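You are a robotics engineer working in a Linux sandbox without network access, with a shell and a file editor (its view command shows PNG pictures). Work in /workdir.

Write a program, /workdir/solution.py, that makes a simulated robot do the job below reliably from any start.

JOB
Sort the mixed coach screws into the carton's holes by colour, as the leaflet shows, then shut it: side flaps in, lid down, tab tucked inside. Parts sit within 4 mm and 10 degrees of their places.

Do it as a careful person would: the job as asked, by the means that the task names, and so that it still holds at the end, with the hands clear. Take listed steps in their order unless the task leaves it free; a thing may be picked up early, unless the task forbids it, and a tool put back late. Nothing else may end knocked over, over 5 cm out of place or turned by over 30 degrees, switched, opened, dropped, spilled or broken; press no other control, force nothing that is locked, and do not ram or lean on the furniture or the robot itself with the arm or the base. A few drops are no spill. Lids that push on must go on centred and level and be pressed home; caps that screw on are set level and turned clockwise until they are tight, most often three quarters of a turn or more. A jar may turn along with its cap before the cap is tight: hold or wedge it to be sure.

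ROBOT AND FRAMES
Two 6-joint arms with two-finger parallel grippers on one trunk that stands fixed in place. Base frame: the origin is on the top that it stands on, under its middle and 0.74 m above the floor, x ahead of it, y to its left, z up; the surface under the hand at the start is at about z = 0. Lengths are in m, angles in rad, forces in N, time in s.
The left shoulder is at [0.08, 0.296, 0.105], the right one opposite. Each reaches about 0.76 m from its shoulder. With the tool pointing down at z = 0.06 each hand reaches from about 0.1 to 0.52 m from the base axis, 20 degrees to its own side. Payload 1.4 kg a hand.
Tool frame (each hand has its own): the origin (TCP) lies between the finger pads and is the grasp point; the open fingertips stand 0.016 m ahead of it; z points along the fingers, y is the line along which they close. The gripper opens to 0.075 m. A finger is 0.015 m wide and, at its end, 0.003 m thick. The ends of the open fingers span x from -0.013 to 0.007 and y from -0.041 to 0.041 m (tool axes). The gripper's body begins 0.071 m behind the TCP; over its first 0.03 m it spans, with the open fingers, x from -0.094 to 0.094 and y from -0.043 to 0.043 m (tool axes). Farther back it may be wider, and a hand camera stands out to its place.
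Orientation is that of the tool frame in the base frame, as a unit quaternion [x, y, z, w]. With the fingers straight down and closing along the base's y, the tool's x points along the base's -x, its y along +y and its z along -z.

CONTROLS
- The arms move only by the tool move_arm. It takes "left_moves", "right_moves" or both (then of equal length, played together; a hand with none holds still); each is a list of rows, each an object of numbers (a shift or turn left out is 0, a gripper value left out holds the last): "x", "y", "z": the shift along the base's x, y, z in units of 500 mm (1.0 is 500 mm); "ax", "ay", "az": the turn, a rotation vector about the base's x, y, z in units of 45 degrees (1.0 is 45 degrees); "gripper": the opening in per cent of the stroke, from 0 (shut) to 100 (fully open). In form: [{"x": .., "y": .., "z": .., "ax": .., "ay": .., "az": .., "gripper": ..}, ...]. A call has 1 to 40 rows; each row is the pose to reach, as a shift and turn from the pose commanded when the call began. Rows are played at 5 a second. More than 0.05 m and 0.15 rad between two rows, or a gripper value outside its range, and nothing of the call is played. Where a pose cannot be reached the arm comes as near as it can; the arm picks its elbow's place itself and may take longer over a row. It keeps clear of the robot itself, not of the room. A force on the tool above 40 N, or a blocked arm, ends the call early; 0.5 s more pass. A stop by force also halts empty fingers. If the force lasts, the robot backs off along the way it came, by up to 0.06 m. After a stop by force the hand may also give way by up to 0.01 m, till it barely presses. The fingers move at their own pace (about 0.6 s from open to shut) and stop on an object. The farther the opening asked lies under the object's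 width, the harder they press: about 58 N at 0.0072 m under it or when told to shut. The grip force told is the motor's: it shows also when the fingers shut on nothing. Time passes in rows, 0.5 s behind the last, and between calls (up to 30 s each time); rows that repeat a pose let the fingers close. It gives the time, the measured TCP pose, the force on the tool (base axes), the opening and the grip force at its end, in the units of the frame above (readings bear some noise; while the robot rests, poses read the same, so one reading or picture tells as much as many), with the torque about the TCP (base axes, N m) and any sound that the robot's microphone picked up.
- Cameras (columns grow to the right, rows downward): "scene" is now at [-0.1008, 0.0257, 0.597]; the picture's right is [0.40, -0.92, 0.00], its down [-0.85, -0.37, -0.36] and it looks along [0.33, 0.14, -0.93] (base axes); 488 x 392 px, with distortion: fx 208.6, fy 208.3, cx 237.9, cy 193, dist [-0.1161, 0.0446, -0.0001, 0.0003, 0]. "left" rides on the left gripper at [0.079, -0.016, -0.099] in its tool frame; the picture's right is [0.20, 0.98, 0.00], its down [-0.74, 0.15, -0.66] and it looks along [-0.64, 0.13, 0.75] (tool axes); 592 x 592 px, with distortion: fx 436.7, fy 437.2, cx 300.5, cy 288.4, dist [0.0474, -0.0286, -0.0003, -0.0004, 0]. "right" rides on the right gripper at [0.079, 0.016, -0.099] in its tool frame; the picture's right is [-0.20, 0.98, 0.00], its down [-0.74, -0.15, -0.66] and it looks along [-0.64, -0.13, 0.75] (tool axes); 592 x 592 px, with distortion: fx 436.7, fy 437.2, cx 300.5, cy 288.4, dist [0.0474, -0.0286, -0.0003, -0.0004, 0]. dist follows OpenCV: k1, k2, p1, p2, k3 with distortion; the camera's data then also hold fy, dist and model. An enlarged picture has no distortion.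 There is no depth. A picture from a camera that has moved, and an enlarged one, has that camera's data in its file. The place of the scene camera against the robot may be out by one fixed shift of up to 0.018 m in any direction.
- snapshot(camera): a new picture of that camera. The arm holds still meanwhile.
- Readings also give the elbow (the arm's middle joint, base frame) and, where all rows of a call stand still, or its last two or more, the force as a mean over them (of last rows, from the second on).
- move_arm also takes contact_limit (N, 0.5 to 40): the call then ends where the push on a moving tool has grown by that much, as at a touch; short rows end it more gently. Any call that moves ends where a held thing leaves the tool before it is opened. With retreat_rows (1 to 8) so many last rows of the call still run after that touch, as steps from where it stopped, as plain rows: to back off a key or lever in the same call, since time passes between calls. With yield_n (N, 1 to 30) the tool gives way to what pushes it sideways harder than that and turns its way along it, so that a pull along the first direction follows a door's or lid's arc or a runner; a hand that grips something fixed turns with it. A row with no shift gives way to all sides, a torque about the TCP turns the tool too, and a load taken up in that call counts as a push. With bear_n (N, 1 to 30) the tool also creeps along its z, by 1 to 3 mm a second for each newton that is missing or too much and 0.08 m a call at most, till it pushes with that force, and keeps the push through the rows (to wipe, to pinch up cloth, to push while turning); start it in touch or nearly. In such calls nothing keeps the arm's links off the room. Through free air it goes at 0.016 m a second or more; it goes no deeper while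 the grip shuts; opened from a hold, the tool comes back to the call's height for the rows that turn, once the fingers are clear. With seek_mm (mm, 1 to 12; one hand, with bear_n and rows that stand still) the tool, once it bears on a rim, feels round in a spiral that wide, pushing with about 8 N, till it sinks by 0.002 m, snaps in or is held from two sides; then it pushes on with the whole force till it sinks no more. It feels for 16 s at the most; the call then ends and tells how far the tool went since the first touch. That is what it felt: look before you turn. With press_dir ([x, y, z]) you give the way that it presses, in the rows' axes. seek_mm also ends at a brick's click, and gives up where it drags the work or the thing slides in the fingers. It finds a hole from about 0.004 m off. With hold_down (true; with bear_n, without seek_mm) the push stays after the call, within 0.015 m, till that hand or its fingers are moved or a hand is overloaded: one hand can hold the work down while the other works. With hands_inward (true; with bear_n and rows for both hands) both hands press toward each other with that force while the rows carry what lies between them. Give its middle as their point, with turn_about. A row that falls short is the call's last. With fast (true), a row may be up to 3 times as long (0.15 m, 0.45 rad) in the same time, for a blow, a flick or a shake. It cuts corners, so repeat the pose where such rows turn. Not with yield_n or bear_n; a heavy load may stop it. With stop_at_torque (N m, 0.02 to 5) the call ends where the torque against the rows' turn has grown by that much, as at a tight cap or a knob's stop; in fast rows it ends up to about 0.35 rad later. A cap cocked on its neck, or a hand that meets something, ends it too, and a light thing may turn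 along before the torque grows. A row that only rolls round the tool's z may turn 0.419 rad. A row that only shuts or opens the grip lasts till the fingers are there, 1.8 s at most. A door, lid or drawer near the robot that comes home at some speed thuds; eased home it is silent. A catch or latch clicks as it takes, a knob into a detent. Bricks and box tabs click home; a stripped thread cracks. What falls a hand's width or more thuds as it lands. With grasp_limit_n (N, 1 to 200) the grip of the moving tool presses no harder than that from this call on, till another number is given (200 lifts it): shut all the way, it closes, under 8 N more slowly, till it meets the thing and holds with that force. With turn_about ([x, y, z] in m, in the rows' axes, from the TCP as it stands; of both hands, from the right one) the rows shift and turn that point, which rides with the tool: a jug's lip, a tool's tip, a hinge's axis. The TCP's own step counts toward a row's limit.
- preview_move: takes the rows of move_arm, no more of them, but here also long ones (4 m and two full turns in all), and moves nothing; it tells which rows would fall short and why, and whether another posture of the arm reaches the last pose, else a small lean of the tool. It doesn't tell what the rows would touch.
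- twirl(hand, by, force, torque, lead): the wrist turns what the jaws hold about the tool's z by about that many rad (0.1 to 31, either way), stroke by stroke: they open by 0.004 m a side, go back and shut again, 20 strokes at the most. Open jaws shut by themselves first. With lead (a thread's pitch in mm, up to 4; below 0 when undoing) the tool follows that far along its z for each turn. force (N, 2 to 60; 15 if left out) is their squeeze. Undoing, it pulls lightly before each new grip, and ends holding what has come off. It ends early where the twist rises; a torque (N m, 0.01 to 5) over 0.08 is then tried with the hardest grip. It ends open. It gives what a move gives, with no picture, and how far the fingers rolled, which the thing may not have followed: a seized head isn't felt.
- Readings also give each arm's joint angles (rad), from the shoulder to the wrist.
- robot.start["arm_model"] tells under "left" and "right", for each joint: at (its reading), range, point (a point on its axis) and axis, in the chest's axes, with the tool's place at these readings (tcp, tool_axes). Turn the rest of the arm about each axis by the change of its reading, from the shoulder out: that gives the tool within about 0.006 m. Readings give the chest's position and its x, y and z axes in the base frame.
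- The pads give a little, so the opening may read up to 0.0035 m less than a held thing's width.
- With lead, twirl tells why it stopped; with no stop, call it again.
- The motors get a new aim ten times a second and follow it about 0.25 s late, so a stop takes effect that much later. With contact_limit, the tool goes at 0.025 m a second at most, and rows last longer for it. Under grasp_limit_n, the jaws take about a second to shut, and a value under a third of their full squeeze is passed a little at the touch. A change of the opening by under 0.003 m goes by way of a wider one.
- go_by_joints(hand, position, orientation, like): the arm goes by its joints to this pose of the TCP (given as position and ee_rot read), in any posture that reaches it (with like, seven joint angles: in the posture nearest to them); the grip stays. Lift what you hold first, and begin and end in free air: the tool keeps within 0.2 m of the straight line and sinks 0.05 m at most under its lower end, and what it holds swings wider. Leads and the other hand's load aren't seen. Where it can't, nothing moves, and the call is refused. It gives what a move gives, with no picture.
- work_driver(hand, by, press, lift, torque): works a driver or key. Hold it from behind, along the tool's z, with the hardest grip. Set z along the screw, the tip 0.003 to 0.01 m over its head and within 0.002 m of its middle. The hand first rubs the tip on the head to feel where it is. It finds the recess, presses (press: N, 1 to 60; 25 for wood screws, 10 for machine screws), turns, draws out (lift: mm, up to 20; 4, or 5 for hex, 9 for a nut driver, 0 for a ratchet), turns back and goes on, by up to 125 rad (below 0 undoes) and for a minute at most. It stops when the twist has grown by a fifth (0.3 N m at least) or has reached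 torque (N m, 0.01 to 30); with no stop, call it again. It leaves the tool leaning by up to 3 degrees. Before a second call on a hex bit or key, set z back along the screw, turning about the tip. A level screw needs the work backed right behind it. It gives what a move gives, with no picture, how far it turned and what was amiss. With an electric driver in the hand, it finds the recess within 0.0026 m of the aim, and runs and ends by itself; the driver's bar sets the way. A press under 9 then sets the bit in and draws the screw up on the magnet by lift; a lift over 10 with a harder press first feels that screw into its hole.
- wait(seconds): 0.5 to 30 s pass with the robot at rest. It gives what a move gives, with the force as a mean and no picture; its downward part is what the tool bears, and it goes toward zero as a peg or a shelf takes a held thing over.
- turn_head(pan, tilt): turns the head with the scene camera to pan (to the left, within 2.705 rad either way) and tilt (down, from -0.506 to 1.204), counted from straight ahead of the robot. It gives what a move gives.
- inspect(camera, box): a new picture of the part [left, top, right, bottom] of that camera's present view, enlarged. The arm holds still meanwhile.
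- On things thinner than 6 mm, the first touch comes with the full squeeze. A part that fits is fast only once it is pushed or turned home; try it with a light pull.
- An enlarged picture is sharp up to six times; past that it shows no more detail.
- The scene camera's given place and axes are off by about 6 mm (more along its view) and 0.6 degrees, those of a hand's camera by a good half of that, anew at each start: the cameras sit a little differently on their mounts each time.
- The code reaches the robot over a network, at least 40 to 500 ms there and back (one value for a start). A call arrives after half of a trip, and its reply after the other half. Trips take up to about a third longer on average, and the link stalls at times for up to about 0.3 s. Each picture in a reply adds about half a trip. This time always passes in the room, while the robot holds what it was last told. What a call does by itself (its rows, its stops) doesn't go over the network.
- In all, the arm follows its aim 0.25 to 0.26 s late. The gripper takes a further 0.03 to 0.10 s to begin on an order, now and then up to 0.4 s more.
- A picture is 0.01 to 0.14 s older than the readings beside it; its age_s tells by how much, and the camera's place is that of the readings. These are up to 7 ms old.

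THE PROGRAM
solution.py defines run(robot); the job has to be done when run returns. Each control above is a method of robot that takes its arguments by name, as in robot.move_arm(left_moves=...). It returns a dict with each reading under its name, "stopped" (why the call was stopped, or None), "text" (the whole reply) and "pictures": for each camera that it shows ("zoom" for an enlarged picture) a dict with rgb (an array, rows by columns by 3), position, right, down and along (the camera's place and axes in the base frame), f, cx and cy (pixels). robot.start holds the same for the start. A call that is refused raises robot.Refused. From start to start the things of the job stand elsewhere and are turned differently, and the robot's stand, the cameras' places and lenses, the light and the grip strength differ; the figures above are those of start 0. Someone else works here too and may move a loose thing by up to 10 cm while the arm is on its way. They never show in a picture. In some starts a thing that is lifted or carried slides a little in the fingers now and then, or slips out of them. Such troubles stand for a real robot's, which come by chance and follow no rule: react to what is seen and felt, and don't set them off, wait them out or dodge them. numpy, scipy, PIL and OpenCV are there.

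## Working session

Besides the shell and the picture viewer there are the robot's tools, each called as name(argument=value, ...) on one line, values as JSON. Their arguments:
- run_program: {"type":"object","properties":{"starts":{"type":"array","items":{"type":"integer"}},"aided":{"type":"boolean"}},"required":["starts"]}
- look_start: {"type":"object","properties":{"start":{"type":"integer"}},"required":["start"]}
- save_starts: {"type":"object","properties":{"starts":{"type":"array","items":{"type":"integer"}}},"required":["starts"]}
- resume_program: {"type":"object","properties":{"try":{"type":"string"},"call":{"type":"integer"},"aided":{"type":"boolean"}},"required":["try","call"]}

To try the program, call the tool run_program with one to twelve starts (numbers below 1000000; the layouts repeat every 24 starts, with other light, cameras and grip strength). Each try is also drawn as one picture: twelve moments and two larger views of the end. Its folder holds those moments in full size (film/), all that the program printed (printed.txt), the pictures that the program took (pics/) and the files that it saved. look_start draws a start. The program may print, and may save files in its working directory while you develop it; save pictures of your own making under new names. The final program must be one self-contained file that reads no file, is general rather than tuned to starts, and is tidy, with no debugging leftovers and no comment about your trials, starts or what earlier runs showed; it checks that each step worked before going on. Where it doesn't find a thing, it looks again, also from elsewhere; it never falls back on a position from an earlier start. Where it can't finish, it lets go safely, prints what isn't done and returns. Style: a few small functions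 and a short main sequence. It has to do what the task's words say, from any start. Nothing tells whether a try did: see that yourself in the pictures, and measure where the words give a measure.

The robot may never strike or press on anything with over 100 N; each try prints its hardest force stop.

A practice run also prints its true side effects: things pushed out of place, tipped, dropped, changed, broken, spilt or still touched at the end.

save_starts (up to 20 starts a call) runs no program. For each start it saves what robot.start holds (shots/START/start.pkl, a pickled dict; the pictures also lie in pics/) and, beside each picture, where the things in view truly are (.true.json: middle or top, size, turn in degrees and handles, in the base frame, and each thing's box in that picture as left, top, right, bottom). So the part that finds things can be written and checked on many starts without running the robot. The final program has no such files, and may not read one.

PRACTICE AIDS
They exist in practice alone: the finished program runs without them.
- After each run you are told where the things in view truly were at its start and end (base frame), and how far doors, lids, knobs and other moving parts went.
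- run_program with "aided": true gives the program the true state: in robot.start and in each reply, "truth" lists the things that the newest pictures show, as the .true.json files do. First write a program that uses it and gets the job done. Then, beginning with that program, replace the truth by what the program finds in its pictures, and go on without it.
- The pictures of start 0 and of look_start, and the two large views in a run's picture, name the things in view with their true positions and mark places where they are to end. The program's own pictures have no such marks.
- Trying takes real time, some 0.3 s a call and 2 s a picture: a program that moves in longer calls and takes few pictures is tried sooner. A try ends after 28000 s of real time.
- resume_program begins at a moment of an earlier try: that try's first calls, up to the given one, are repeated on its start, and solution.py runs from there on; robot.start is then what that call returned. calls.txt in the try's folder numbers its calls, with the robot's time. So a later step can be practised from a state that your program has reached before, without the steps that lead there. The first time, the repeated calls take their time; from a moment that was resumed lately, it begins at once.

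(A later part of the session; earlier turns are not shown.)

```bash
cd /workdir && cat src/e_things.py src/f_view.py
```

```text
# ---------------------------------------------------------------- things

def trace(corners, step=3):
    """Short pieces of edge along a line through corners (mm). Seen from outside, the side on
    their right is the lighter one."""
    corners, pieces = np.array(corners, float), []
    for start, end in zip(corners, corners[1:]):
        count = max(1, round(np.linalg.norm(end - start) / step))
        shares = ((np.arange(count) + 0.5) / count)[:, None, None] + [[0], [0.001]]
        pieces.append(start + shares * (end - start))
    return np.concatenate(pieces) * MM


def patch(left, right, near, far, z, dark=True):
    """The edge of a rectangle (mm) that is darker or lighter than what lies around it."""
    corners = [(left, near, z), (right, near, z), (right, far, z), (left, far, z), (left, near, z)]
    return trace(corners if dark else corners[::-1])


def ring(centre, radius, count=12):
    """The edge of a dark disc."""
    angles = np.arange(count)[:, None] * 2 * np.pi / count + [0, 0.01]
    return centre + radius * np.dstack([np.cos(angles), np.sin(angles), 0 * angles])


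# The edges that the carton is known by. Those of the lid and the tab are given in the lid's frame.
HOLE_RIMS = [ring(place, 4.5 * MM) for place in HOLES]
LABELS = [patch(-68.4, -0.6, -8, 8, 28.5), patch(1, 33, -8, 8, 28.5), patch(35, 68.2, -8, 8, 28.5, dark=False)]
FRONT_STRIPE = apply(frame(turn=(90 * DEG, 0, 0)), patch(-74.5, 74.5, 39.6, 50.2, 45.2))
LID_PRINT = np.concatenate([trace([(-75.3, 75, 1.3), (-75.3, 0, 1.3), (75.3, 0, 1.3), (75.3, 75, 1.3)]),
                            patch(-73.4, 73.4, 10.5, 26.3, 1.3)])
TAB_FOLD, TAB_EDGE = trace([(-62, 86, 1), (62, 86, 1)]), trace([(-62, 95.6, -12), (62, 95.6, -12)])
# Where the colour of a screw and of the carton's insert is read.
HEAD_SPOTS = np.vstack([ring((0, 0, -HEAD_HALF), radius * MM)[:, 0] for radius in (2, 3.5, 5)])
SHANK_SPOTS = np.vstack([ring((0, 0, depth * MM), 2.5 * MM, 6)[:, 0] for depth in range(0, 20, 3)])
INSERT_SPOTS = np.array([(x * MM, y * MM, INSERT_Z) for x in (-34, 0, 34) for y in (-14, 14, 30)])
PLAN = np.dstack(np.meshgrid(*[np.arange(-150, 151) * MM] * 2))  # where a fallen screw is sought around a thing


def blueness(rgb):
    """Tells the table from card and wood, and their lit faces from the dark ones."""
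    return (rgb[..., 2] - rgb[..., 0]) / (rgb.mean(2) / 2 + rgb.mean() / 2 + 5)


class Thing:
    """Something on the table, with edges for the cameras to find and boxes for the arms to avoid."""

    contrast, covered = staticmethod(blueness), False

    def __init__(self, belief, name):
        self.belief, self.name, self.screws = belief, name, {}
        self.names = (name,)  # the entries of the belief that the place of its edges depends on

    @property
    def pose(self):
        return on_table(*self.belief[self.name])

    def floor(self, places):
        """Where the middle of a screw's head is if it lies at these places (x, y), on the thing or beside it."""
        return np.concatenate([places, 5.5 * MM + BLOCK_Z * (np.abs(places) < self.half).all(-1, keepdims=True)], -1)


class Block(Thing):
    """A block with four sockets; `screws` gives the colour of the screw in each full one."""

    half, radius, level, tile, turns = BLOCK_HALF, 90 * MM, BLOCK_Z, 0.16, np.arange(-135, -45, 6) * DEG
    EDGE = trace([(55, -53, 0), (55, 53, 0)])

    def screw(self, socket):
        return upright(self.pose, SOCKETS[socket], HEAD_IN_BLOCK)

    def edges(self, eye, belief):
        sides = []
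        for side in (frame(turn=(0, 0, quarter * np.pi / 2)) for quarter in range(4)):
            face = (eye @ side[:3, 0] - BLOCK_HALF) / eye[2]  # how much of this side shows
            for height in (BLOCK_Z,) if face < 0.01 else (BLOCK_Z, 0) if face > 0.15 else ():
                sides.append(apply(side, self.EDGE + (0, 0, height)))
        return np.concatenate(sides)

    def boxes(self, pose):
        return [box(pose, (-54.9, -54.9, 0.1), (54.9, 54.9, 27.9))] + [
            part for socket in self.screws for part in screw_boxes(upright(pose, SOCKETS[socket], HEAD_IN_BLOCK))]


class Carton(Thing):
    """The carton; `screws` gives the colour in each full hole, `flaps` how far each flap is open."""

    half, radius, tile, turns = (75 * MM, 45 * MM), 90 * MM, 0.32, np.arange(-160, -20, 5) * DEG

    def __init__(self, belief, name):
        super().__init__(belief, name)
        self.names, self.flaps = (name, "lid"), {part: OPEN[part] for part in ("left", "right")}
        self.shifts = itertools.cycle(TUCK_SHIFTS)
        self.expect_lid(OPEN["lid"])

    def expect_lid(self, angle):
        self.belief.reset("lid", angle * DEG, [4 * DEG])

    @property
    def angles(self):
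        return {**OPEN, **self.flaps, "lid": self.belief["lid"][0] / DEG}

    @property
    def covered(self):
        """Whether the lid hides the inside, so that the carton is known by the lid's print."""
        return self.angles["lid"] < 60

    @property
    def level(self):
        return 70 * MM if self.covered else INSERT_Z

    def contrast(self, rgb):
        return blueness(rgb) if self.covered else np.log(rgb[..., 2] + 10)

    def free_holes(self, colour):
        return [hole for hole, name in enumerate(HOLE_COLOURS) if name == colour and hole not in self.screws]

    def screw(self, hole):
        return upright(self.pose, HOLES[hole], HEAD_IN_CARTON)

    def edges(self, eye, belief):
        if not self.covered:
            return np.concatenate([rim for hole, rim in enumerate(HOLE_RIMS) if hole not in self.screws] + LABELS)
        lid = hinge("lid", {"lid": belief["lid"][0] / DEG})
        if eye[1] > -0.1:
            return apply(lid, LID_PRINT)
        end = TAB_EDGE if self.angles["lid"] > 15 else TAB_FOLD
        return np.concatenate([apply(lid, LID_PRINT), apply(lid, end), FRONT_STRIPE])

    def boxes(self, pose, without=None):
        walls = [box(pose, (-75, y, 0), (75, y + 1, 56)) for y in (-45, 44)]
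        walls += [box(pose, (x, -45, 0), (x + 1, 45, 56)) for x in (-75, 74)]
        cards = [box(pose @ hinge(part, self.angles), (-half, 0, -0.5), (half, length, 0.5))
                 for part, (half, length) in CARDS.items() if part != without]
        return [box(pose, (-75, -45, 0), (75, 45, 28))] + walls + cards + [
            part for hole in self.screws for part in screw_boxes(upright(pose, HOLES[hole], HEAD_IN_CARTON))]


class Leaflet(Thing):
    """The leaflet on its stand; its frame lies in the middle of its lower edge."""

    radius, level, tile, turns = 350 * MM, 0, 0.16, np.arange(-120, -58, 3) * DEG
    SHEET = frame(turn=(63 * DEG, 0, 0))
    EDGE = apply(SHEET, trace([(-210, 100, 0), (-210, 0, 0), (210, 0, 0), (210, 100, 0)], 6))

    def edges(self, eye, belief):
        return self.EDGE

    def boxes(self, pose):
        return [box(pose @ self.SHEET, (-209, 1, -40), (209, 297, -1))]


# ---------------------------------------------------------------- seeing

def camera_pose(picture):
    turn = np.array([picture[axis] for axis in ("right", "down", "along")]).T
    return frame(picture["position"], Rotation.from_matrix(turn).as_matrix())


def sample(image, pixels):
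    return ndimage.map_coordinates(image, (pixels[..., 1], pixels[..., 0]), order=1, mode="nearest")


def normals(pieces):
    """Unit vectors to the lighter side of pieces of edge in a picture."""
    along = pieces[:, 1] - pieces[:, 0]
    return along[:, ::-1] * (-1, 1) / np.linalg.norm(along, axis=1, keepdims=True)


def grain(images):
    """The edges in some images as complex numbers, whose angle is twice that of the slope."""
    down, right = np.nan_to_num(np.gradient(images, axis=(1, 2)))
    return ((right + 1j * down) ** 2).sum(0)


def screw_outline(change):
    """The best match of a lying screw in the change between two plans: its score, head (x, y) and yaw."""
    change = change - np.nanmedian(change, axis=(1, 2), keepdims=True)
    tint = np.nan_to_num(np.clip(np.linalg.norm(change - 0.8 * change.mean(0), axis=0) / 0.12 - 1, -1, 1))
    edges, matches = grain(change) / (np.abs(grain(change)) + 0.01), []
    for yaw in np.arange(0, 360, 5) * DEG:
        along, across = np.moveaxis(PLAN[100:-100, 100:-100] @ frame(turn=(0, 0, yaw))[:2, :2], 2, 0) / MM
        shape = np.abs(across) < np.interp(along, (-3.2, -3, 3, 3.2, 35, 43), (0, 7, 7, 4, 4, 0))
        shape = cv2.GaussianBlur(shape / shape.sum(), None, 0.7)
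        outline = 1.5 * grain([shape]) / np.abs(grain([shape])).sum()
        scores = sum(cv2.filter2D(image, -1, model, borderType=cv2.BORDER_CONSTANT)
                     for image, model in ((tint, shape), (edges.real, outline.real), (edges.imag, outline.imag)))
        _, score, _, (column, row) = cv2.minMaxLoc(scores)
        matches.append((score, PLAN[row, column], yaw))
    return max(matches, key=lambda match: match[0])


class View:
    """A picture and the camera that took it: the scene camera, or that of an arm."""

    def __init__(self, scene, picture, arm=None):
        self.scene, self.arm = scene, arm
        self.names = (arm.side + " camera", arm.side) if arm else ("scene camera",)
        self.rgb, self.stated = picture["rgb"].astype(np.float32), camera_pose(picture)
        if arm:  # count the camera's stated place from the tool
            self.joints, self.stated = arm.joints, inverse(arm.chain.pose(arm.joints)) @ self.stated
        self.focal = np.array([picture["f"], picture.get("fy", picture["f"])])
        self.centre, self.dist = np.array([picture["cx"], picture["cy"]]), picture.get("dist", (0, 0))
        self.free = self.free_of(np.vstack([a.balls(a.joints, held=a.held) for a in scene.arms.values()]))

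    def pose(self, belief=None):
        belief = belief or self.scene.belief
        pose = self.stated @ frame(*belief[self.names[0]].reshape(2, 3))
        return self.arm.chain.pose(self.joints, belief[self.arm.side]) @ pose if self.arm else pose

    def pixels(self, points, belief=None):
        local = apply(inverse(self.pose(belief)), points)
        flat = local[..., :2] / np.maximum(local[..., 2:], MM)
        square = np.minimum((flat ** 2).sum(-1, keepdims=True), 3)
        return flat * (1 + self.dist[0] * square + self.dist[1] * square ** 2) * self.focal + self.centre

    def scale(self, points, belief=None):
        """Pixels a metre at these points."""
        return self.focal[0] / np.maximum(apply(inverse(self.pose(belief)), points)[..., 2], MM)

    def free_of(self, balls):
        """A mask of the pixels that these balls do not cover."""
        free = np.pad(np.ones(np.array(self.rgb.shape[:2]) - 8, np.uint8), 4)
        for pixel, scale, radius in zip(self.pixels(balls[:, :3]), self.scale(balls[:, :3]), balls[:, 3]):
            if self.focal[0] / scale > radius + 15 * MM:
                cv2.circle(free, tuple(map(int, pixel)), int(scale * (radius + 2 * MM)), 0, -1)
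        return free

    def search(self, thing, centre, reach, turns):
        """The best match of a thing's edges within reach of a place, as its score and x, y, yaw."""
        cell, eye, middle = thing.radius / 60, self.pose()[:3, 3], np.array([*centre, thing.level])
        steps = np.arange(-int(reach / cell) - 60, int(reach / cell) + 61) * cell
        places = middle + np.dstack(np.meshgrid(steps, -steps, [0]))
        pixels = self.pixels(places)
        blur = max(0.5, self.scale(middle) * cell / 2)
        plan = sample(cv2.GaussianBlur(thing.contrast(self.rgb), None, min(blur, 6)), pixels)
        covered = hidden(eye, places.reshape(-1, 3), self.scene.boxes(without=thing)).reshape(plan.shape)
        free = (sample(self.free, pixels) * ~ndimage.binary_dilation(covered, iterations=2)).astype(np.float32)
        slope = np.dstack(np.gradient(cv2.GaussianBlur(plan, None, 1.0))[::-1])
        slope *= free[..., None] / np.sqrt((slope ** 2).sum(2, keepdims=True) + 0.03 ** 2)
        best = (-np.inf, None)
        for turn in turns:
            pose = on_table(*centre, turn)
            edges = apply(pose, thing.edges(apply(inverse(pose), eye), self.scene.belief))
            edges = edges[~hidden(eye, edges[:, 0], thing.boxes(pose))]
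            edges = eye + (edges - eye) * (eye[2] - thing.level) / (eye[2] - edges[..., 2:])
            pieces = (edges - middle)[..., :2] * (1, -1) / cell + 60
            pieces, model = pieces[np.abs(pieces[:, 0] - 60).max(1) < 60], np.zeros((121, 121, 2), np.float32)
            np.add.at(model, tuple(pieces[:, 0].round().astype(int).T[::-1]), normals(pieces))
            seen = cv2.matchTemplate(free, np.linalg.norm(model, axis=2), cv2.TM_CCORR)
            scores = cv2.matchTemplate(slope, model, cv2.TM_CCORR) / np.sqrt(np.maximum(seen, 0) + 10)
            _, score, _, (column, row) = cv2.minMaxLoc(scores)
            if score > best[0]:
                best = score, np.array([centre[0] + steps[column + 60], centre[1] - steps[row + 60], turn])
        return best

    def match(self, image, edges, belief, reach):
        """Where edges (base frame) show in the picture: the pixels, normals, and which were found."""
        pieces, span = self.pixels(edges, belief), max(1.5, reach * np.median(self.scale(edges[:, 0], belief)))
        across, steps = normals(pieces), np.arange(-int(4 * span) - 4, int(4 * span) + 5) / 4
        profile = sample(image, pieces[:, :1] + steps[:, None] * across[:, None])
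        rise, steps = profile[:, 8:] - profile[:, :-8], steps[4:-4]
        peak = (rise * (1 - 0.3 * (steps / span) ** 2)).argmax(1)
        found = (rise.max(1) > 0.08) & (peak > 0) & (peak < len(steps) - 1)
        return pieces[:, 0] + steps[peak, None] * across, across, found

    def fit(self, thing, prior, reaches=(4 * MM, 2.5 * MM, 1.5 * MM, 1 * MM)):
        """Refine a belief by the thing's edges. Gives it, and the count and share of edges that fit."""
        image, belief, good = cv2.GaussianBlur(thing.contrast(self.rgb), None, 0.8), prior, []
        others = self.scene.boxes(without=thing)
        for reach in reaches:
            pose, eye = on_table(*belief[thing.name]), self.pose(belief)[:3, 3]
            model = functools.partial(thing.edges, apply(inverse(pose), eye))
            edges = apply(pose, model(belief))
            screens = others if thing.covered else others + thing.boxes(pose)
            shown = (sample(self.free, self.pixels(edges[:, 0], belief)) > 0) & ~hidden(eye, edges[:, 0], screens)
            targets, across, found = self.match(image, edges, belief, reach)
            found &= shown
            if found.sum() < 12:
                return prior, 0, 0
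            scale = np.median(self.scale(edges[:, 0], belief))
            noise = (0.3 + 0.1 * MM * scale) * np.sqrt(found.sum() / 12)

            def misfit(trial):
                pixels = self.pixels(apply(on_table(*trial[thing.name]), model(trial)[found, 0]), trial)
                return ((pixels - targets[found]) * across[found]).sum(1) / noise

            tolerance = max(0.7, reach * scale / 2.5) / noise
            belief, _ = prior.given(misfit, self.names + thing.names, belief, tolerance)
            good = np.abs(misfit(belief)) < 1.5 * tolerance
        return belief, good.sum(), good.sum() / shown.sum()

    def locate(self, thing, reach=30 * MM, turn=10 * DEG):
        """Find a thing near its believed place and learn from that. Tells whether it was found."""
        place = self.scene.belief[thing.name]
        _, seen = self.search(thing, place[:2], reach, place[2] + np.arange(-turn, turn + 0.01, 2.5 * DEG))
        marks = np.array([(x, y, thing.level) for x in (-0.04, 0.04) for y in (-0.03, 0.03)])
        pixels = self.pixels(apply(on_table(*seen), marks))
        noise = 4 * MM * self.scale(apply(on_table(*seen), marks))[:, None]

        def misfit(trial):
            return ((self.pixels(apply(on_table(*trial[thing.name]), marks), trial) - pixels) / noise).ravel()

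        stayed, shifted = self.scene.belief.copy(), self.scene.belief.copy()
        stayed.drift(thing.name, (0.2 * MM, 0.2 * MM, 0.1 * DEG))
        shifted.reset(thing.name, seen, UNKNOWN_PLACE)
        fitted, count, share = None, 0, 0
        for belief in (stayed, shifted):
            rough, surprise = belief.given(misfit, (*self.names, thing.name))
            if surprise < 4 and share < 0.85:
                result = self.fit(thing, rough)
                self.scene.note("locate", self.names[-1], thing.name, *result[1:], surprise, "MOVED" * (belief is shifted))
                if result[1] > 1.15 * count:
                    fitted, count, share = result
        if count >= 20 and share >= 0.55:
            self.scene.belief.adopt(fitted)
        return count >= 20 and share >= 0.55

    def gauge_lid(self, carton):
        """Get a first idea of how far the lid of a covered carton stands open."""
        x, y, yaw = self.scene.belief[carton.name]

        def score(angle):
            carton.expect_lid(angle)
            return self.search(carton, (x, y), 30 * MM, yaw + np.arange(-10, 11, 2.5) * DEG)[0]

        carton.expect_lid(max(range(0, 56, 4), key=score))

    def colours(self, points):
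        return np.array([sample(channel, self.pixels(points)) for channel in np.moveaxis(self.rgb, 2, 0)]) + 10

    def plan(self, thing):
        """The colours on and around a thing, as seen from above in its frame; nan where they are hidden."""
        points = apply(thing.pose, thing.floor(PLAN))
        covered = hidden(self.pose()[:3, 3], points.reshape(-1, 3), self.scene.boxes()).reshape(PLAN.shape[:2])
        covered = ndimage.binary_dilation(covered | (sample(self.free, self.pixels(points)) == 0))
        return np.where(covered, np.nan, np.log(self.colours(points), dtype=float))

    def screw_colour(self, screw, wood):
        """The name of the colour of a screw that stands on something brown; None if no screw is there."""
        _, green, blue = self.colours(apply(screw, np.vstack([HEAD_SPOTS, SHANK_SPOTS])))
        if np.percentile(1 - blue / green, 90) > 0.47:  # glare may whiten the head, but not the shank
            return "yellow"
        red, green, _ = np.median(self.colours(apply(screw, HEAD_SPOTS)), axis=1)
        return None if green < 0.83 * red else "zinc" if green > 0.8 * wood[0] else "black"

    def hole_is_filled(self, carton, hole):
        """Whether something other than the insert shows where the head of a screw belongs."""
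        insert = np.median(self.colours(apply(carton.pose, INSERT_SPOTS)), axis=1, keepdims=True)
        change = np.log(self.colours(apply(carton.screw(hole), HEAD_SPOTS)) / insert)
        self.scene.note("filled", hole, np.median(np.linalg.norm(change - 0.6 * change.mean(0), axis=0)))
        return np.median(np.linalg.norm(change - 0.6 * change.mean(0), axis=0)) > 0.15

    def flap_is_folded(self, carton, part):
        """Whether a flap shows its white outside over the carton, in contrast to the lid's brown inside."""
        shades = []
        for card, angle in ((part, AJAR), ("lid", carton.angles["lid"])):
            points = [(x * MM, y * MM, 0) for x in range(-30, 31, 10) for y in (14, 20, 26)]
            red, _, blue = self.colours(apply(carton.pose @ hinge(card, {card: angle}), points))
            shades.append(np.median(blue / red))
        self.scene.note("flap", part, shades[0] / shades[1])
        return shades[0] > 1.2 * shades[1]

    def fingertips(self, backdrop):
        """Learn how a hand's camera sits from where the open fingertips darken a view taken with shut fingers."""
        belief, arm, shade = self.scene.belief, self.arm, (self.rgb.max(2) + 1) / (backdrop.rgb.max(2) + 1)
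        tips = apply(arm.pose, [(6 * MM, way * (arm.gap / 2 + 1.4 * MM), 15 * MM) for way in (-1, 1)])
        seen = []
        for left, top in self.pixels(tips).astype(int) - 45:
            window = cv2.resize(shade[top:top + 90, left:left + 90], None, fx=4, fy=4)
            labels, _ = ndimage.label(window < (np.percentile(window, 2) + np.median(window)) / 2)
            rows, columns = np.nonzero(labels == 1 + np.bincount(labels.ravel())[1:].argmax())
            seen.append((left + (columns[rows < rows.min() + 8].mean() + 0.5) / 4 - 0.5, top + rows.min() / 4 - 0.5))
        fitted, surprise = belief.given(lambda trial: (self.pixels(tips, trial) - seen).ravel() / 0.8, self.names[:1])
        self.scene.note("tips", self.names[1], surprise, fitted[self.names[0]][:3] / MM)
        if surprise < 4.5:
            belief.adopt(fitted)
        return surprise < 4.5
```

```bash
cd /workdir && cat src/g_scene.py src/h_sort.py
```

```text
class Scene:
    """The robot and the things around it."""

    def __init__(self, robot):
        self.robot, self.belief, self.things = robot, Belief(), []
        self.belief.reset("scene camera", 0, [10 * MM] * 3 + [0.7 * DEG] * 3)
        self.arms = {side: Arm(self, side) for side in ("left", "right")}
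        self.carton, self.leaflet = Carton(self.belief, "carton"), Leaflet(self.belief, "leaflet")
        self.blocks = [Block(self.belief, name) for name in ("first block", "second block")]
        self.overview, self.swing = None, 0
        self.tidy = {}  # the things' plans while no screw lay about

    def note(self, *words):
        pass

    def boxes(self, without=None):
        return [part for thing in self.things if thing is not without for part in thing.boxes(thing.pose)]

    def nearest_arm(self, thing):
        return self.arms["left" if thing.pose[1, 3] > self.carton.pose[1, 3] else "right"]

    def obstacles(self, arm, without=None, resting=False):
        """The boxes and the balls that an arm has to keep clear of."""
        other, = (other for other in self.arms.values() if other is not arm)
        return SURROUNDINGS + self.boxes(without), other.balls(REST[other.side] if resting else other.joints)

    def play(self, paths, gap=None, **options):
        """Move the arms along paths of joint angles. Tells whether a touch ended the move."""
        count = max(map(len, paths.values()))
        paths = {arm: [arm.joints] + path + path[-1:] * (count - len(path)) for arm, path in paths.items()}
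        for first in range(0, count, 40):
            moves = {arm.side + "_moves": arm.rows(path[first:first + 41], gap) for arm, path in paths.items()}
            reply = self.robot.move_arm(**moves, **options)
            for arm in self.arms.values():
                arm.read(reply)
            if reply["stopped"] and "contact_limit" in options:
                return True
            if reply["stopped"] or "out of reach" in reply["text"]:
                raise Trouble(f"a move ended early: {reply['stopped'] or 'out of reach'}")
        return False

    def look(self, arm=None):
        name = arm.side if arm else "scene"
        return View(self, self.robot.snapshot(camera=name)["pictures"][name], arm)

    def zoom(self, centre, radius):
        """An enlarged picture of a place from the scene camera."""
        size = np.array(self.overview.rgb.shape[1::-1])
        half = size * np.clip(radius * self.overview.scale(centre) / size[1], 1 / 12, 0.5)
        middle = np.clip(self.overview.pixels(centre), half, size - half)
        reply = self.robot.inspect(camera="scene", box=[int(value) for value in (*(middle - half), *(middle + half))])
        return View(self, reply["pictures"]["zoom"])

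    def sight(self, thing):
        """Look closely at a thing with the scene camera. Gives the view, or None if the thing is not there."""
        view = self.zoom(apply(thing.pose, (0, 0, thing.level)), thing.radius + 20 * MM)
        if thing.covered:
            view.gauge_lid(thing)
        return view if view.locate(thing) else None

    def find(self, thing):
        """Look for a thing all over the table with the scene camera, and add it to the known ones."""
        places = itertools.product(np.arange(0.06, 0.38, thing.tile) + thing.tile / 2,
                                   np.arange(-0.38, 0.58, thing.tile) + thing.tile / 2)
        matches = [self.overview.search(thing, place, 0.55 * thing.tile, thing.turns) for place in places]
        last_seen = [self.belief[thing.name]] if thing.name in self.belief.slots else []
        ranked = [place for place in last_seen + [place for _, place in sorted(matches, key=lambda match: -match[0])]
                  if all(np.linalg.norm(place[:2] - other.pose[:2, 3]) > 0.09 for other in self.things)]
        for place in ranked[:4]:
            self.belief.reset(thing.name, place, UNKNOWN_PLACE)
            if self.sight(thing):
                self.things.append(thing)
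                return
        raise Trouble(f"the {thing.name} is not to be seen")

    def rest(self, but=None):
        """Stand the arms up. If neither is to work, the left one swings aside as the lookout asks."""
        for side, swing in (("right", 0), ("left", 0 if but else self.swing)):
            if self.arms[side] is not but:
                self.arms[side].rest(swing)

    def survey(self, pan, swing):
        """Find the things, with the arms out of the way."""
        self.swing = swing
        self.rest()
        self.robot.turn_head(pan=pan, tilt=1.05)
        self.belief.drift("scene camera", [3 * MM] * 3 + [0.2 * DEG] * 3)
        self.overview, self.things = self.look(), []
        for thing in (self.carton, *self.blocks, self.leaflet):
            self.find(thing)

    def lost(self):
        """The colours of the screws that are not known to stand in a block or in the carton."""
        standing = Counter(colour for thing in (self.carton, *self.blocks) for colour in thing.screws.values())
        return list((Counter(HOLE_COLOURS) - standing).elements())

    def count(self):
        """See which screws stand in the blocks, and whether a lost one has dropped into its hole."""
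        for block in self.blocks:
            view = self.zoom(apply(block.pose, (0, 0, BLOCK_Z)), 75 * MM)
            wood = np.median(view.colours(apply(block.pose, ring((0, 0, BLOCK_Z), 45 * MM, 24)[:, 0])), axis=1)
            block.screws = {socket: name for socket in range(4) if (name := view.screw_colour(block.screw(socket), wood))}
            self.note("colours", block.screws)
        for colour in self.lost() if self.tidy else ():
            view = self.review()
            filled = [hole for hole in self.carton.free_holes(colour) if view.hole_is_filled(self.carton, hole)]
            self.carton.screws.update(dict.fromkeys(filled[:1], colour))
        if not self.tidy and not self.lost():
            self.tidy = {thing: self.plan(thing) for thing in (self.carton, *self.blocks)}

    def plan(self, thing):
        return self.zoom(apply(thing.pose, (0, 0, BLOCK_Z)), 160 * MM).plan(thing)

    def stray(self):
        """The likeliest place of a lost screw: its score, the thing by which it lies, and its pose."""
        best = (0, None, None)
        for thing, before in self.tidy.items() if self.lost() else ():
            score, head, yaw = screw_outline(self.plan(thing) - before)
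            if score > best[0]:
                best = score, thing, lying(thing.pose, thing.floor(head), yaw)
        return best

    def review(self):
        """A view of the carton from the scene camera, with the arms out of the way."""
        self.rest()
        self.belief.drift(self.carton.name, (4 * MM, 4 * MM, 2 * DEG))
        if view := self.sight(self.carton):
            return view
        raise Trouble("the carton is not where it was")


# ---------------------------------------------------------------- sorting

def in_hand(lean):
    """The pose in the tool frame of an upright screw taken with this lean."""
    return frame(GRIP_POINT, attitude(0, lean).T @ attitude(0))


def ease(arm, poses, obstacles, gap, held=None, wanted=5 * MM):
    """How well an arm reaches these poses: 1 at best, under 0 if it does not or would touch something."""
    worst, joints = 1, None
    for pose in poses:
        joints = arm.solve(pose, joints)
        worst = min(worst, (arm.chain.margin(joints) - 0.03) / 0.15)
        if worst < 0:
            break
        worst = min(worst, arm.room(joints, obstacles, gap, held) / wanted,
                    *(0.1 + np.abs(joints - shunned).max() / 0.3 for shunned in arm.shunned))
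    return worst


def easiest(ways, rate, trouble):
    """The first of some ways that is easy to go, or else the easiest one."""
    best = (0, None)
    for way in ways:
        best = max(best, (rate(way), way), key=lambda pair: pair[0])
        if best[0] > 0.9:
            break
    if best[0] <= 0:
        raise Trouble(trouble)
    return best[1]


def best_grip(arm, screw, held, obstacles, gap):
    """Of the six ways to hold a standing screw by its flats, the best: its ease and the tool's pose."""
    ways = []
    for turn in np.arange(6) * 60 * DEG:
        tool = screw @ frame(turn=(0, 0, turn)) @ inverse(held)
        score = ease(arm, [raised(tool, height * MM) for height in (35, 2, 15)], obstacles, gap)
        ways.append((score - 0.1 * abs(arm.solve(tool)[5]) if score > 0 else score, tool))
    return max(ways, key=lambda way: way[0])


def plan(scene, colour, arms):
    """Choose a screw of this colour, its hole, the arm and its lean."""
    carton, choices = scene.carton, []
    for arm, lean in itertools.product(arms, (8, 15, 22, 29, 36, 43)):
        obstacles, held = scene.obstacles(arm, resting=True), in_hand(lean)
        picks = [(best_grip(arm, block.screw(socket), held, obstacles, PICK_GAP)[0], block, socket)
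                 for block in scene.blocks for socket, name in block.screws.items()
                 if name == colour and scene.nearest_arm(block) is arm]
        if picks:
            pick_ease, block, socket = max(picks, key=lambda pick: pick[0])
            for hole in carton.free_holes(colour):
                place_ease, _ = best_grip(arm, carton.screw(hole), held, obstacles, RELEASE_GAP)
                near = HOLES[hole][0] * (1 if arm.side == "right" else -1)
                score = min(pick_ease, place_ease)
                choices.append((score > 0, score + 30 * near - abs(lean - 22) / 100, arm, lean, block, socket, hole))
    return max(choices, key=lambda choice: choice[:2], default=(False,))


def above(arm, pose, least=30 * MM, most=65 * MM):
    """The pose straight above this one, as high as the arm comfortably goes."""
    heights = np.arange(most, least, -5 * MM)
    fits = (height for height in heights if arm.chain.margin(arm.solve(raised(pose, height))) > 0.04)
    return raised(pose, next(fits, least))


def viewpoint(arm, thing, heading, lean=20, wanted=20 * MM):
    """A tool pose, turned about as asked, from which the hand's camera has a thing in view."""
    target, obstacles = apply(thing.pose, (0, 0, thing.level)), arm.scene.obstacles(arm)
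    poses = (tool_at(target, attitude(heading + swing, lean + tip), apply(arm.mount, np.array([0, -up, 0.94]) * far))
             for up, swing, tip, far in itertools.product(
                 (0.35, 0.5, 0.1), (0, 25, -25, 50, -50, 80, -80), (0, 12, -12, 24), (0.21, 0.24, 0.27)))
    return easiest(poses, lambda pose: ease(arm, [pose], obstacles, PICK_GAP, arm.held, wanted),
                   f"the {arm.side} hand gets no view of the {thing.name}")


def heading_of(tool):
    """The heading and the lean of a tool pose."""
    return np.arctan2(-tool[0, 1], tool[1, 1]) / DEG, np.arcsin(-tool[2, 0]) / DEG


def check(arm, thing, **search):
    """Look at a thing with the hand's camera; it must be about where it was."""
    view = arm.scene.look(arm)
    if not view.locate(thing, **search):
        raise Trouble(f"the {thing.name} is not where it was")
    return view


def approach(arm, thing, gap, poses, exactly=False):
    """Look at a thing with the hand's camera and go to the first of some poses in its frame."""
    arm.scene.rest(but=arm)
    arm.grip(gap)
    arm.travel(viewpoint(arm, thing, heading_of(thing.pose @ poses[0])[0]))
    check(arm, thing)
    arm.travel(thing.pose @ poses[0])
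    if exactly:
        arm.scene.look(arm).locate(thing, reach=10 * MM, turn=2.5 * DEG)
    return [thing.pose @ pose for pose in poses]


def calibrate(arm):
    """Learn the errors of an arm's readings by looking at the carton from two sides."""
    carton = arm.scene.carton
    away = carton.pose[:2, 3] - arm.chain.points[0, :2]
    for swing in (-25, 25):
        arm.travel(viewpoint(arm, carton, np.arctan2(away[1], away[0]) / DEG + swing, wanted=35 * MM))
        check(arm, carton, reach=45 * MM)


def pick(arm, block, socket, lean):
    """Take a screw out of its block."""
    scene, held = arm.scene, in_hand(lean)

    def grip_pose():
        score, tool = best_grip(arm, block.screw(socket), held, scene.obstacles(arm), PICK_GAP)
        if score < 0:
            raise Trouble("the screw is out of reach")
        return tool

    arm.grip(PICK_GAP)
    arm.travel(viewpoint(arm, block, *heading_of(grip_pose())))
    check(arm, block)
    place = inverse(block.pose) @ grip_pose()
    arm.travel(raised(block.pose @ place, 25 * MM))
    check(arm, block, reach=8 * MM, turn=2.5 * DEG)
    if arm.go(block.pose @ place, step=5 * MM, contact_limit=15):
        raise Trouble("the fingers met something above the screw")
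    arm.settle(block.pose @ place)
    held[[0, 2], 3] = apply(inverse(arm.pose), block.screw(socket)[:3, 3])[[0, 2]]
    arm.grip(0)
    scene.note("gripped", arm.gap, held[:3, 3] / MM)
    colour = block.screws.pop(socket)
    if abs(arm.gap - HEAD_FLATS) > 2.5 * MM:
        arm.grip(PICK_GAP)
        raise Trouble("the fingers did not get the screw by its head")
    arm.held, arm.colour = held, colour
    arm.go(above(arm, arm.pose), step=8 * MM)


def place(arm, hole):
    """Put the held screw into a hole of the carton."""
    scene, carton = arm.scene, arm.scene.carton

    def grip_pose():
        score, tool = best_grip(arm, carton.screw(hole), arm.held, scene.obstacles(arm), RELEASE_GAP)
        if score < 0:
            raise Trouble("the hole is out of reach")
        return tool

    def height():
        return arm.pose[2, 3] - seat[2, 3]

    arm.travel(viewpoint(arm, carton, *heading_of(grip_pose())))
    check(arm, carton)
    seat = inverse(carton.pose) @ grip_pose()
    arm.travel(above(arm, carton.pose @ seat))
    for shift in ((0, 0), (0, 0), (2.5, 0), (-2.5, 0), (0, 2.5), (0, -2.5), (5, 0), (-5, 0)):
        aim = seat @ frame(np.array([*shift, 0]) * MM)
        arm.go(raised(carton.pose @ aim, 31 * MM))
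        check(arm, carton, reach=8 * MM, turn=2.5 * DEG)
        arm.settle(raised(carton.pose @ aim, 29 * MM))
        scene.note("over hole", hole)
        arm.go(raised(carton.pose @ aim, 12 * MM), step=3 * MM)
        scene.note("probe", arm.force, difference(carton.pose @ seat, arm.pose)[:3] / MM)
        if height() < 19.5 * MM:
            break
    else:
        raise Trouble("the screw does not go into its hole")
    arm.go(raised(arm.pose, -height()), step=4 * MM)
    scene.note("seated", arm.force, difference(carton.pose @ seat, arm.pose)[:3] / MM)
    arm.held, carton.screws[hole] = None, arm.colour
    arm.grip(RELEASE_GAP)
    scene.belief.drift(carton.name, (1 * MM, 1 * MM, 0.5 * DEG))
    arm.go(above(arm, arm.pose))


def sort(scene):
    """Bring the screws from the blocks to the carton, in the leaflet's order."""
    carton = scene.carton
    if min(carton.flaps.values()) <= AJAR:
        return
    missing = [colour for hole, colour in enumerate(HOLE_COLOURS) if hole not in carton.screws]
    for arm in reversed(scene.arms.values()) if missing else ():
        scene.rest(but=arm)
        calibrate(arm)
    for colour in missing:
        choice = plan(scene, colour, [arm])
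        if not choice[0]:
            choice = plan(scene, colour, scene.arms.values())
        if not choice[0]:
            raise Trouble(f"no {colour} screw can be brought to its hole")
        _, score, arm, lean, block, socket, hole = choice
        scene.note("plan", colour, arm.side, lean, block.name, socket, hole, score)
        scene.rest(but=arm)
        pick(arm, block, socket, lean)
        place(arm, hole)
    view = scene.review()
    scene.note("a", "filled")
    if not all(view.hole_is_filled(carton, hole) for hole in range(len(HOLES))):
        raise Trouble("a hole of the carton is empty")
```

```bash
cd /workdir && cat src/i_shut.py src/j_fallen.py src/z_main.py; cat dev/x9.py; cat dev/drop.py
```

```text
# ---------------------------------------------------------------- shutting

def touching(arm, part, angle, spot, turn, finger):
    """The tool pose in which a finger touches a card at this angle, with its tip over a spot (mm) of the card.

    `finger` is where that finger stands along the tool's y; 0 means both, shut.
    """
    carton, balls = arm.scene.carton, hand_balls(2 * abs(finger), arm.side)
    card = carton.pose @ hinge(part, {**carton.angles, part: angle})
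    tool = tool_at(apply(card, np.array([*spot, 0]) * MM), turn, FINGERTIP + (0, finger, 0))
    balls = placed(inverse(card) @ tool, balls[(balls[:, 1] * finger >= 0) & (balls[:, 2] > -50 * MM)])
    half = np.array(CARDS[part]) * (MM, MM / 2)
    aside = np.linalg.norm(np.maximum(np.abs(balls[:, :2] - (0, half[1])) - half, 0), axis=1)
    over = aside < balls[:, 3]
    return frame(card[:3, 2] * (np.sqrt(balls[over, 3] ** 2 - aside[over] ** 2) - balls[over, 2]).max()) @ tool


def sweep(arm, part, end, *way):
    """The poses that bring a finger behind an open card and push it along its arc."""
    start = OPEN[part] + 8 / CARDS[part][1] / DEG
    poses = [touching(arm, part, angle, *way) for angle in np.linspace(start, end, 12)]
    return [poses[0] @ frame((0, 0, -30 * MM))] + poses


def slant(arm, part, spot, turn, finger):
    """The angle at which a finger meets an open card."""
    card = arm.scene.carton.pose @ hinge(part, OPEN)
    tip = apply(inverse(card) @ touching(arm, part, OPEN[part], spot, turn, finger), FINGERTIP + (0, finger, 0)) / MM
    return np.arctan2(tip[2] - 2.5, CARDS[part][1] - tip[1]) / DEG


def lengthwise(arm):
    """The heading along the carton from this arm's end of it."""
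    return yaw_of(arm.scene.carton.pose) / DEG + (0 if arm.side == "left" else 180)


def choose(scene, ways, avoided=()):
    """An easy one of some ways (arm, gap, poses), with its poses in the carton's frame.

    Of the carton, only the boxes in `avoided` are in the way.
    """
    def rate(way):
        arm, gap, poses = way
        boxes, balls = scene.obstacles(arm, without=scene.carton, resting=True)
        return ease(arm, poses, ([*boxes, *avoided], balls), gap, wanted=8 * MM)

    arm, gap, poses = easiest(ways, rate, "no hand gets at the carton to shut it")
    scene.note("way", "", rate((arm, gap, poses)), arm.side, heading_of(poses[2]))
    return arm, gap, [inverse(scene.carton.pose) @ pose for pose in poses]


def flap_ways(scene, part):
    carton = scene.carton
    for arm in sorted(scene.arms.values(), key=lambda arm: arm.side != part):
        ways = []
        for swing, lean, roll, x, finger in itertools.product(
                range(-180, 180, 30), (-10, 0, 15, 30, 45), (0, -15, 15), (0, -20, 20), (0, -0.035, 0.035)):
            way = (x, 24), attitude(lengthwise(arm) + swing, lean, roll), finger
            ways.append((slant(arm, part, *way), abs(x) / 10 + abs(roll) / 5, way))
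        for angle, _, way in sorted(ways, key=lambda way: max(way[0], 30) + way[1]):
            if angle < 58 and arm.chain.margin(arm.solve(touching(arm, part, 12, *way))) > 0.03:
                yield arm, 2 * abs(way[2]), sweep(arm, part, 12, *way)


def lid_ways(scene):
    """Along the lid's arc until it meets the flaps, then straight down, which drags the carton least."""
    for roll, swing, x, lean, side in itertools.product(
            (0, 12, -12), (0, 20, -20, 40, -40), (0, -25, 25), (20, 32, 8, 44), ("right", "left")):
        arm = scene.arms[side]
        poses = sweep(arm, "lid", 60, (x, 78), attitude(lengthwise(arm) + swing, lean, roll), 0)
        yield arm, 0, poses + [raised(poses[-1], -depth * MM) for depth in (25, 58)]


def tuck_ways(scene, shift):
    """The open hand astride the lid's front half: one finger holds the lid down, the other pushes the tab in."""
    for x, lean, side in itertools.product((15, 35, 0, -20), (30, 38, 45), ("right", "left")):
        arm, way = scene.arms[side], 1 if side == "right" else -1
        place, turn = scene.carton.pose, attitude(lengthwise(arm) + way * 15, lean)
        yield arm, 74.5 * MM, [tool_at(apply(place, np.array([way * x, (front + rear) / 2 + shift, z]) * MM), turn, FINGER_CORNER)
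                             for front, rear, z in TUCK]


def fold_flap(scene, part):
    """Fold a flap in and hold it down until its crease has given."""
    arm, gap, poses = choose(scene, flap_ways(scene, part), scene.carton.boxes(scene.carton.pose, without=part))
    poses = approach(arm, scene.carton, gap, poses)
    arm.go(*poses[1:], step=8 * MM)
    arm.press(raised(poses[-1], -8.5 * MM), step=1.5 * MM)
    scene.robot.wait(seconds=5)
    scene.note("a", part)
    arm.go(arm.pose @ frame((0, 0, -50 * MM)), step=8 * MM)
    scene.carton.flaps[part] = AJAR
    scene.note("a", part)


def fold_lid(scene):
    """Bring the lid down over the flaps, slowly where they resist, and crease it so that it stays ajar."""
    arm, gap, poses = choose(scene, lid_ways(scene))
    *arc, past_flaps, low = approach(arm, scene.carton, gap, poses)
    arm.go(*arc[1:], step=8 * MM)
    scene.note("a", "lid top")
    arm.press(past_flaps, step=0.28 * MM)
    scene.note("a", "past flaps")
    scene.carton.expect_lid(AJAR)
    scene.carton.flaps.update(left=0, right=0)
    arm.press(low, step=2 * MM)
    scene.robot.wait(seconds=5)
    scene.note("a", "low")
    arm.go(raised(low, 60 * MM), step=6 * MM)
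    scene.note("a", "lid")


def tuck(scene, shift):
    """Push the tab behind the front wall and press the lid home."""
    arm, gap, poses = choose(scene, tuck_ways(scene, shift))
    approach(arm, scene.carton, gap, poses)
    check(arm, scene.carton, reach=8 * MM, turn=2.5 * DEG)
    for (front, rear, z), pose in zip(TUCK[1:], poses[1:]):
        move = arm.press if z < 65 else arm.go
        move(scene.carton.pose @ pose, step=(2.5 if z < 100 else 6) * MM, gap=(rear - front) * MM / np.cos(15 * DEG))
        scene.note("a", front, rear, z, arm.force)


def shut(scene):
    """Fold in the flaps, bring the lid down and tuck its tab in, as far as that is still to do."""
    carton = scene.carton
    if not carton.covered:
        for part in carton.flaps:
            if carton.flaps[part] > AJAR:
                fold_flap(scene, part)
        view = scene.review()
        carton.flaps = {part: AJAR if view.flap_is_folded(carton, part) else OPEN[part] for part in carton.flaps}
        if max(carton.flaps.values()) > AJAR:
            raise Trouble("a flap did not stay folded")
        fold_lid(scene)
        scene.review()
    scene.note("a", "lid seen", carton.angles["lid"])
    if carton.angles["lid"] > HOME:
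        tuck(scene, next(carton.shifts))
        scene.review()
        scene.note("a", "lid seen", carton.angles["lid"])
    if carton.angles["lid"] > HOME:
        raise Trouble("the lid is not home")


# ---------------------------------------------------------------- fallen screws

def take_ways(screw, grips):
    """Ways to get some grips on a lying screw. Fingers that come askew or aside bring it in line as they shut."""
    for aside, roll, swing, (arm, nip, depth) in itertools.product((0, 4, -4), (0, 15, -15), (0, 22, -22), grips):
        turn = Rotation.from_euler("xz", (swing, roll), degrees=True).as_matrix()
        tool = screw @ frame((0, aside * MM, depth * MM), turn) @ inverse(nipped(nip))
        poses = [tool @ frame((0, 0, -way * MM)) for way in (55, 30, 15, 4)]
        yield arm, (15 if depth else 20) * MM, poses, nipped(nip, depth)


def nipped(nip, depth=0):
    """The pose in the tool frame of a lying screw that is taken so far (mm) from its head."""
    return frame(NIP_POINT, attitude(*nip).T) @ lying(np.eye(4), (-depth * MM, 0, 0), 0)


def take_ease(way):
    """How well the fingers get at a lying screw and shut on nothing else."""
    arm, gap, poses, _ = way
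    obstacles = arm.scene.obstacles(arm, resting=True)
    opened = ease(arm, poses[::-1], obstacles, gap, wanted=2 * MM)
    return opened > 0 and min(opened, ease(arm, poses, obstacles, 8 * MM, wanted=2 * MM))


def stand_ways(arm, held):
    """The tip of a screw held by its head into the mouth of a free socket, then its head over it and down."""
    head, shank = held[:3, 3], held[:3, 2]
    leans = sorted(range(-15, 56, 10), key=lambda lean: attitude(0, lean)[2] @ shank)
    for lean, heading, block, socket in itertools.product(leans, range(-135, 136, 30), arm.scene.blocks, range(4)):
        turn = attitude(heading, lean)
        if socket not in block.screws and turn[2] @ shank < -np.cos(33 * DEG):
            axes = [turn @ shank * (1 - share) + (0, 0, -share) for share, _ in STANDING]
            heads = [apply(block.pose, SOCKETS[socket]) - axis / np.linalg.norm(axis) * (TIP - depth * MM)
                     for axis, (_, depth) in zip(axes, STANDING)]
            yield arm, held, block, [tool_at(place, turn, head) for place in heads]


def lay_ways(arm, held):
    """A held screw flat on a block, so that a grip gets it from which it can be stood up."""
    ready = ready_grips(arm.scene)
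    for out, block, yaw in itertools.product((46, -4), arm.scene.blocks, np.arange(4) * np.pi / 2):
        screw = lying(block.pose, block.floor(-out * MM * np.array([np.cos(yaw), np.sin(yaw)])), yaw)
        if any(take_ease(way) > 0.5 for way in take_ways(screw, ready)):
            yield arm, held, block, [raised(screw, height * MM) @ inverse(held) for height in (35, 12, 2)]


def put_ease(way):
    """How well a held screw is brought to a block."""
    arm, held, _, poses = way
    obstacles = arm.scene.obstacles(arm, resting=True)
    start = ease(arm, poses[:1], obstacles, RELEASE_GAP, held, MM)
    return start > 0 and min(start, ease(arm, [raised(pose, 2 * MM) for pose in poses], obstacles, RELEASE_GAP, None, MM))


def ready_grips(scene):
    """The grips (arm, nip, depth) on a lying screw from which it can be stood up."""
    return [(arm, nip, 0) for nip in NIPS for arm in scene.arms.values()
            if any(put_ease(way) > 0.5 for way in stand_ways(arm, nipped(nip)))]


def take_up(scene, thing, screw):
    """Take up a screw that lies on or beside a thing. Gives the arm that holds it."""
    grips = ready_grips(scene)
    if not any(take_ease(way) > 0 for way in take_ways(screw, grips)):
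        grips = list(itertools.product(scene.arms.values(), NIPS, (0, 24, 32)))
    arm, gap, poses, held = easiest(take_ways(screw, grips), take_ease, "no hand gets at the fallen screw")
    arm.scene.note("take", arm.side, heading_of(poses[-1]), poses[-1][2, 1], held[:3, 3] / MM)
    *places, lies = (inverse(thing.pose) @ pose for pose in (*poses, screw))
    far, _, near, close = approach(arm, thing, gap, places, exactly=True)
    if arm.go(near, step=5 * MM, contact_limit=15):
        raise Trouble("the fingers met something above the fallen screw")
    arm.settle(near)
    arm.go(close @ frame((0, 0, 5.5 * MM)), step=2.5 * MM)
    arm.scene.note("down", arm.force, difference(close @ frame((0, 0, 4 * MM)), arm.pose)[:3] / MM)
    held[[0, 2], 3] = apply(inverse(arm.pose) @ thing.pose, lies[:3, 3])[[0, 2]]
    arm.grip(0)
    arm.scene.note("nipped", arm.gap, held[:3, 3] / MM)
    if not 4 * MM < arm.gap < 16 * MM:
        arm.grip(gap)
        raise Trouble("the fingers did not get the fallen screw")
    arm.held = held
    arm.go(far, step=5 * MM)
    return arm


def put_down(arm):
    """Stand the held screw in a socket, or else lay it down ready for that."""
    by_head = arm.gap > 10 * MM
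    ways = itertools.chain(stand_ways(arm, arm.held) if by_head else (), lay_ways(arm, arm.held))
    _, _, block, poses = easiest(ways, put_ease, "no block is in reach")
    arm.scene.note("put", block.name, len(poses), heading_of(poses[0]), (poses[0] @ arm.held)[:3, 2])
    poses = approach(arm, block, None, [inverse(block.pose) @ pose for pose in poses], exactly=True)
    arm.settle(poses[1])
    arm.grip(0, grasp_limit_n=4)  # so that the head can swivel between the fingers
    arm.scene.note("loose", arm.gap, apply(arm.pose @ arm.held, (0, 0, 0.0202)) / MM, np.arccos(-(arm.pose @ arm.held)[2, 2]) / DEG)
    arm.go(*poses[2:], step=2.5 * MM)
    arm.scene.note("stood", arm.gap, arm.force)
    arm.held = None
    arm.grip(RELEASE_GAP, grasp_limit_n=200)
    arm.go(above(arm, arm.pose))


def empty_hands(scene):
    for arm in scene.arms.values():
        if arm.held is not None:
            put_down(arm)


def gather(scene):
    """Account for all the screws. One that has fallen goes back into a block."""
    for _ in range(5):
        scene.rest()
        score, thing, screw = scene.stray()
        scene.note("fallen", score, thing and thing.name, thing and apply(inverse(thing.pose), screw[:3, 3]) / MM)
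        if score < 1.1:
            scene.count()
            break
        put_down(take_up(scene, thing, screw))
    if scene.lost():
        raise Trouble("not every screw is to be seen")


# ---------------------------------------------------------------- the job

def stand_up(scene):
    """Draw both hands back and up, away from the things, and find their cameras' places."""
    paths = {}
    for side, arm in scene.arms.items():
        drawn_back = np.r_[arm.joints[0], -0.5, arm.joints[2:]]
        paths[arm] = arm.glide(arm.joints, drawn_back) + arm.glide(drawn_back, REST[side])
    scene.play(paths, 0)
    for arm in scene.arms.values():
        backdrop = scene.look(arm)
        arm.grip(STROKE)
        scene.look(arm).fingertips(backdrop)


def withdraw(scene):
    """Lift the hands off whatever they were at, and stand the arms up."""
    for arm in scene.arms.values():
        arm.shunned.append(arm.joints)
        if arm.pose[2, 3] < 0.1:
            arm.go(above(arm, arm.pose, least=0))
    scene.rest()


def give_up(scene):
    """Let go safely and tell what is not done."""
    for step in (withdraw, empty_hands, withdraw):
        with contextlib.suppress(Trouble, scene.robot.Refused):
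            step(scene)
    missing = [colour for hole, colour in enumerate(HOLE_COLOURS) if hole not in scene.carton.screws]
    print(f"Not done: the carton is not shut. Screws still to sort: {', '.join(missing) or 'none'}.")


def run(robot):
    scene, lookouts = Scene(robot), itertools.cycle(LOOKOUTS)
    for attempt in range(ATTEMPTS):
        try:
            if attempt:
                withdraw(scene)
            else:
                stand_up(scene)
            scene.survey(*next(lookouts))
            empty_hands(scene)
            gather(scene)
            lookouts = itertools.cycle(LOOKOUTS)
            sort(scene)
            shut(scene)
            print("The screws are sorted and the carton is shut.")
            return
        except (Trouble, robot.Refused) as trouble:
            print(f"Looking things over again: {trouble}.")
            scene.note("TROUBLE", trouble)
    give_up(scene)
_place, _pick, _fold_lid, RNG, N = place, pick, fold_lid, [], Counter()
def rng(s):
    if not RNG: RNG.append(np.random.default_rng(int(abs(s.robot.start['left_ft_force'][0]) * 1000 + s.robot.start['left_position'][0] * 1e5)))
    return RNG[0]
def shove(s, th):
    a, d = rng(s).uniform(0, 6.28), rng(s).uniform(0.04, 0.1)
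    s.belief.mean[s.belief.slots[th.name]] += (d * np.cos(a), d * np.sin(a), rng(s).uniform(-.2, .2)); s.note('SHOVE', th.name, d, a)
def pick(arm, block, *a):
    N['pick'] += 1
    if N['pick'] == 2: shove(arm.scene, block)
    _pick(arm, block, *a)
def place(arm, *a):
    N['place'] += 1
    if N['place'] == 3: shove(arm.scene, arm.scene.carton)
    DROP['rows'] = int(rng(arm.scene).integers(2, 17)) if N['place'] in (6, 9) else None
    _place(arm, *a); DROP['rows'] = None
def fold_lid(s):
    N['lid'] += 1
    if N['lid'] == 1: shove(s, s.carton)
    _fold_lid(s)
_note0 = Scene.note
def _note1(s, *words):
    if words[0] == 'locate' and words[3] > 40 and words[4] > 0.7: return
    if words[0] in ('fallen', 'nipped', 'loose', 'stood', 'down'):
        words += tuple('%s%s t%s' % (t['name'][0], (np.array(t['centre']) * 1000).round().astype(int), t.get('tilt')) for t in s.robot.truth if t['name'].endswith('coach screw') and (t.get('tilt', 0) > 10 or t['centre'][2] > .032))
    _note0(s, *words)
Scene.note = _note1


# ======== practice hook: let go of the screw after so many rows of its carry
DROP = {'rows': None}
_play = Scene.play
def _play_drop(s, paths, gap=None, **options):
    arm = next(iter(paths)); path = paths[arm]
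    if DROP['rows'] is None or arm.held is None: return _play(s, paths, gap, **options)
    if DROP['rows'] >= min(len(path), 36): DROP['rows'] -= min(len(path), 36); return _play(s, paths, gap, **options)
    k, DROP['rows'] = DROP['rows'], None
    rows = arm.rows([arm.joints] + path[:k + 3], None)
    for r in rows[k:]: r['gripper'] = 30.0
    arm.held = None; s.note('DROP at', arm.chain.pose(path[k], arm.errors)[:3, 3] / MM)
    arm.read(s.robot.move_arm(**{arm.side + '_moves': rows}))
    raise Trouble('let go for practice')
Scene.play = _play_drop
def strays(s):
    C = inverse(_true_carton(s)) if _true_carton(s) is not None else np.eye(4)
    return ['%s%s tilt %s' % (t['name'][0], (apply(C, t['centre']) / MM).round().astype(int), t.get('tilt')) for t in s.robot.truth
            if t['name'].endswith('coach screw') and (t.get('tilt', 0) > 10 or t['centre'][2] > .032)]
```

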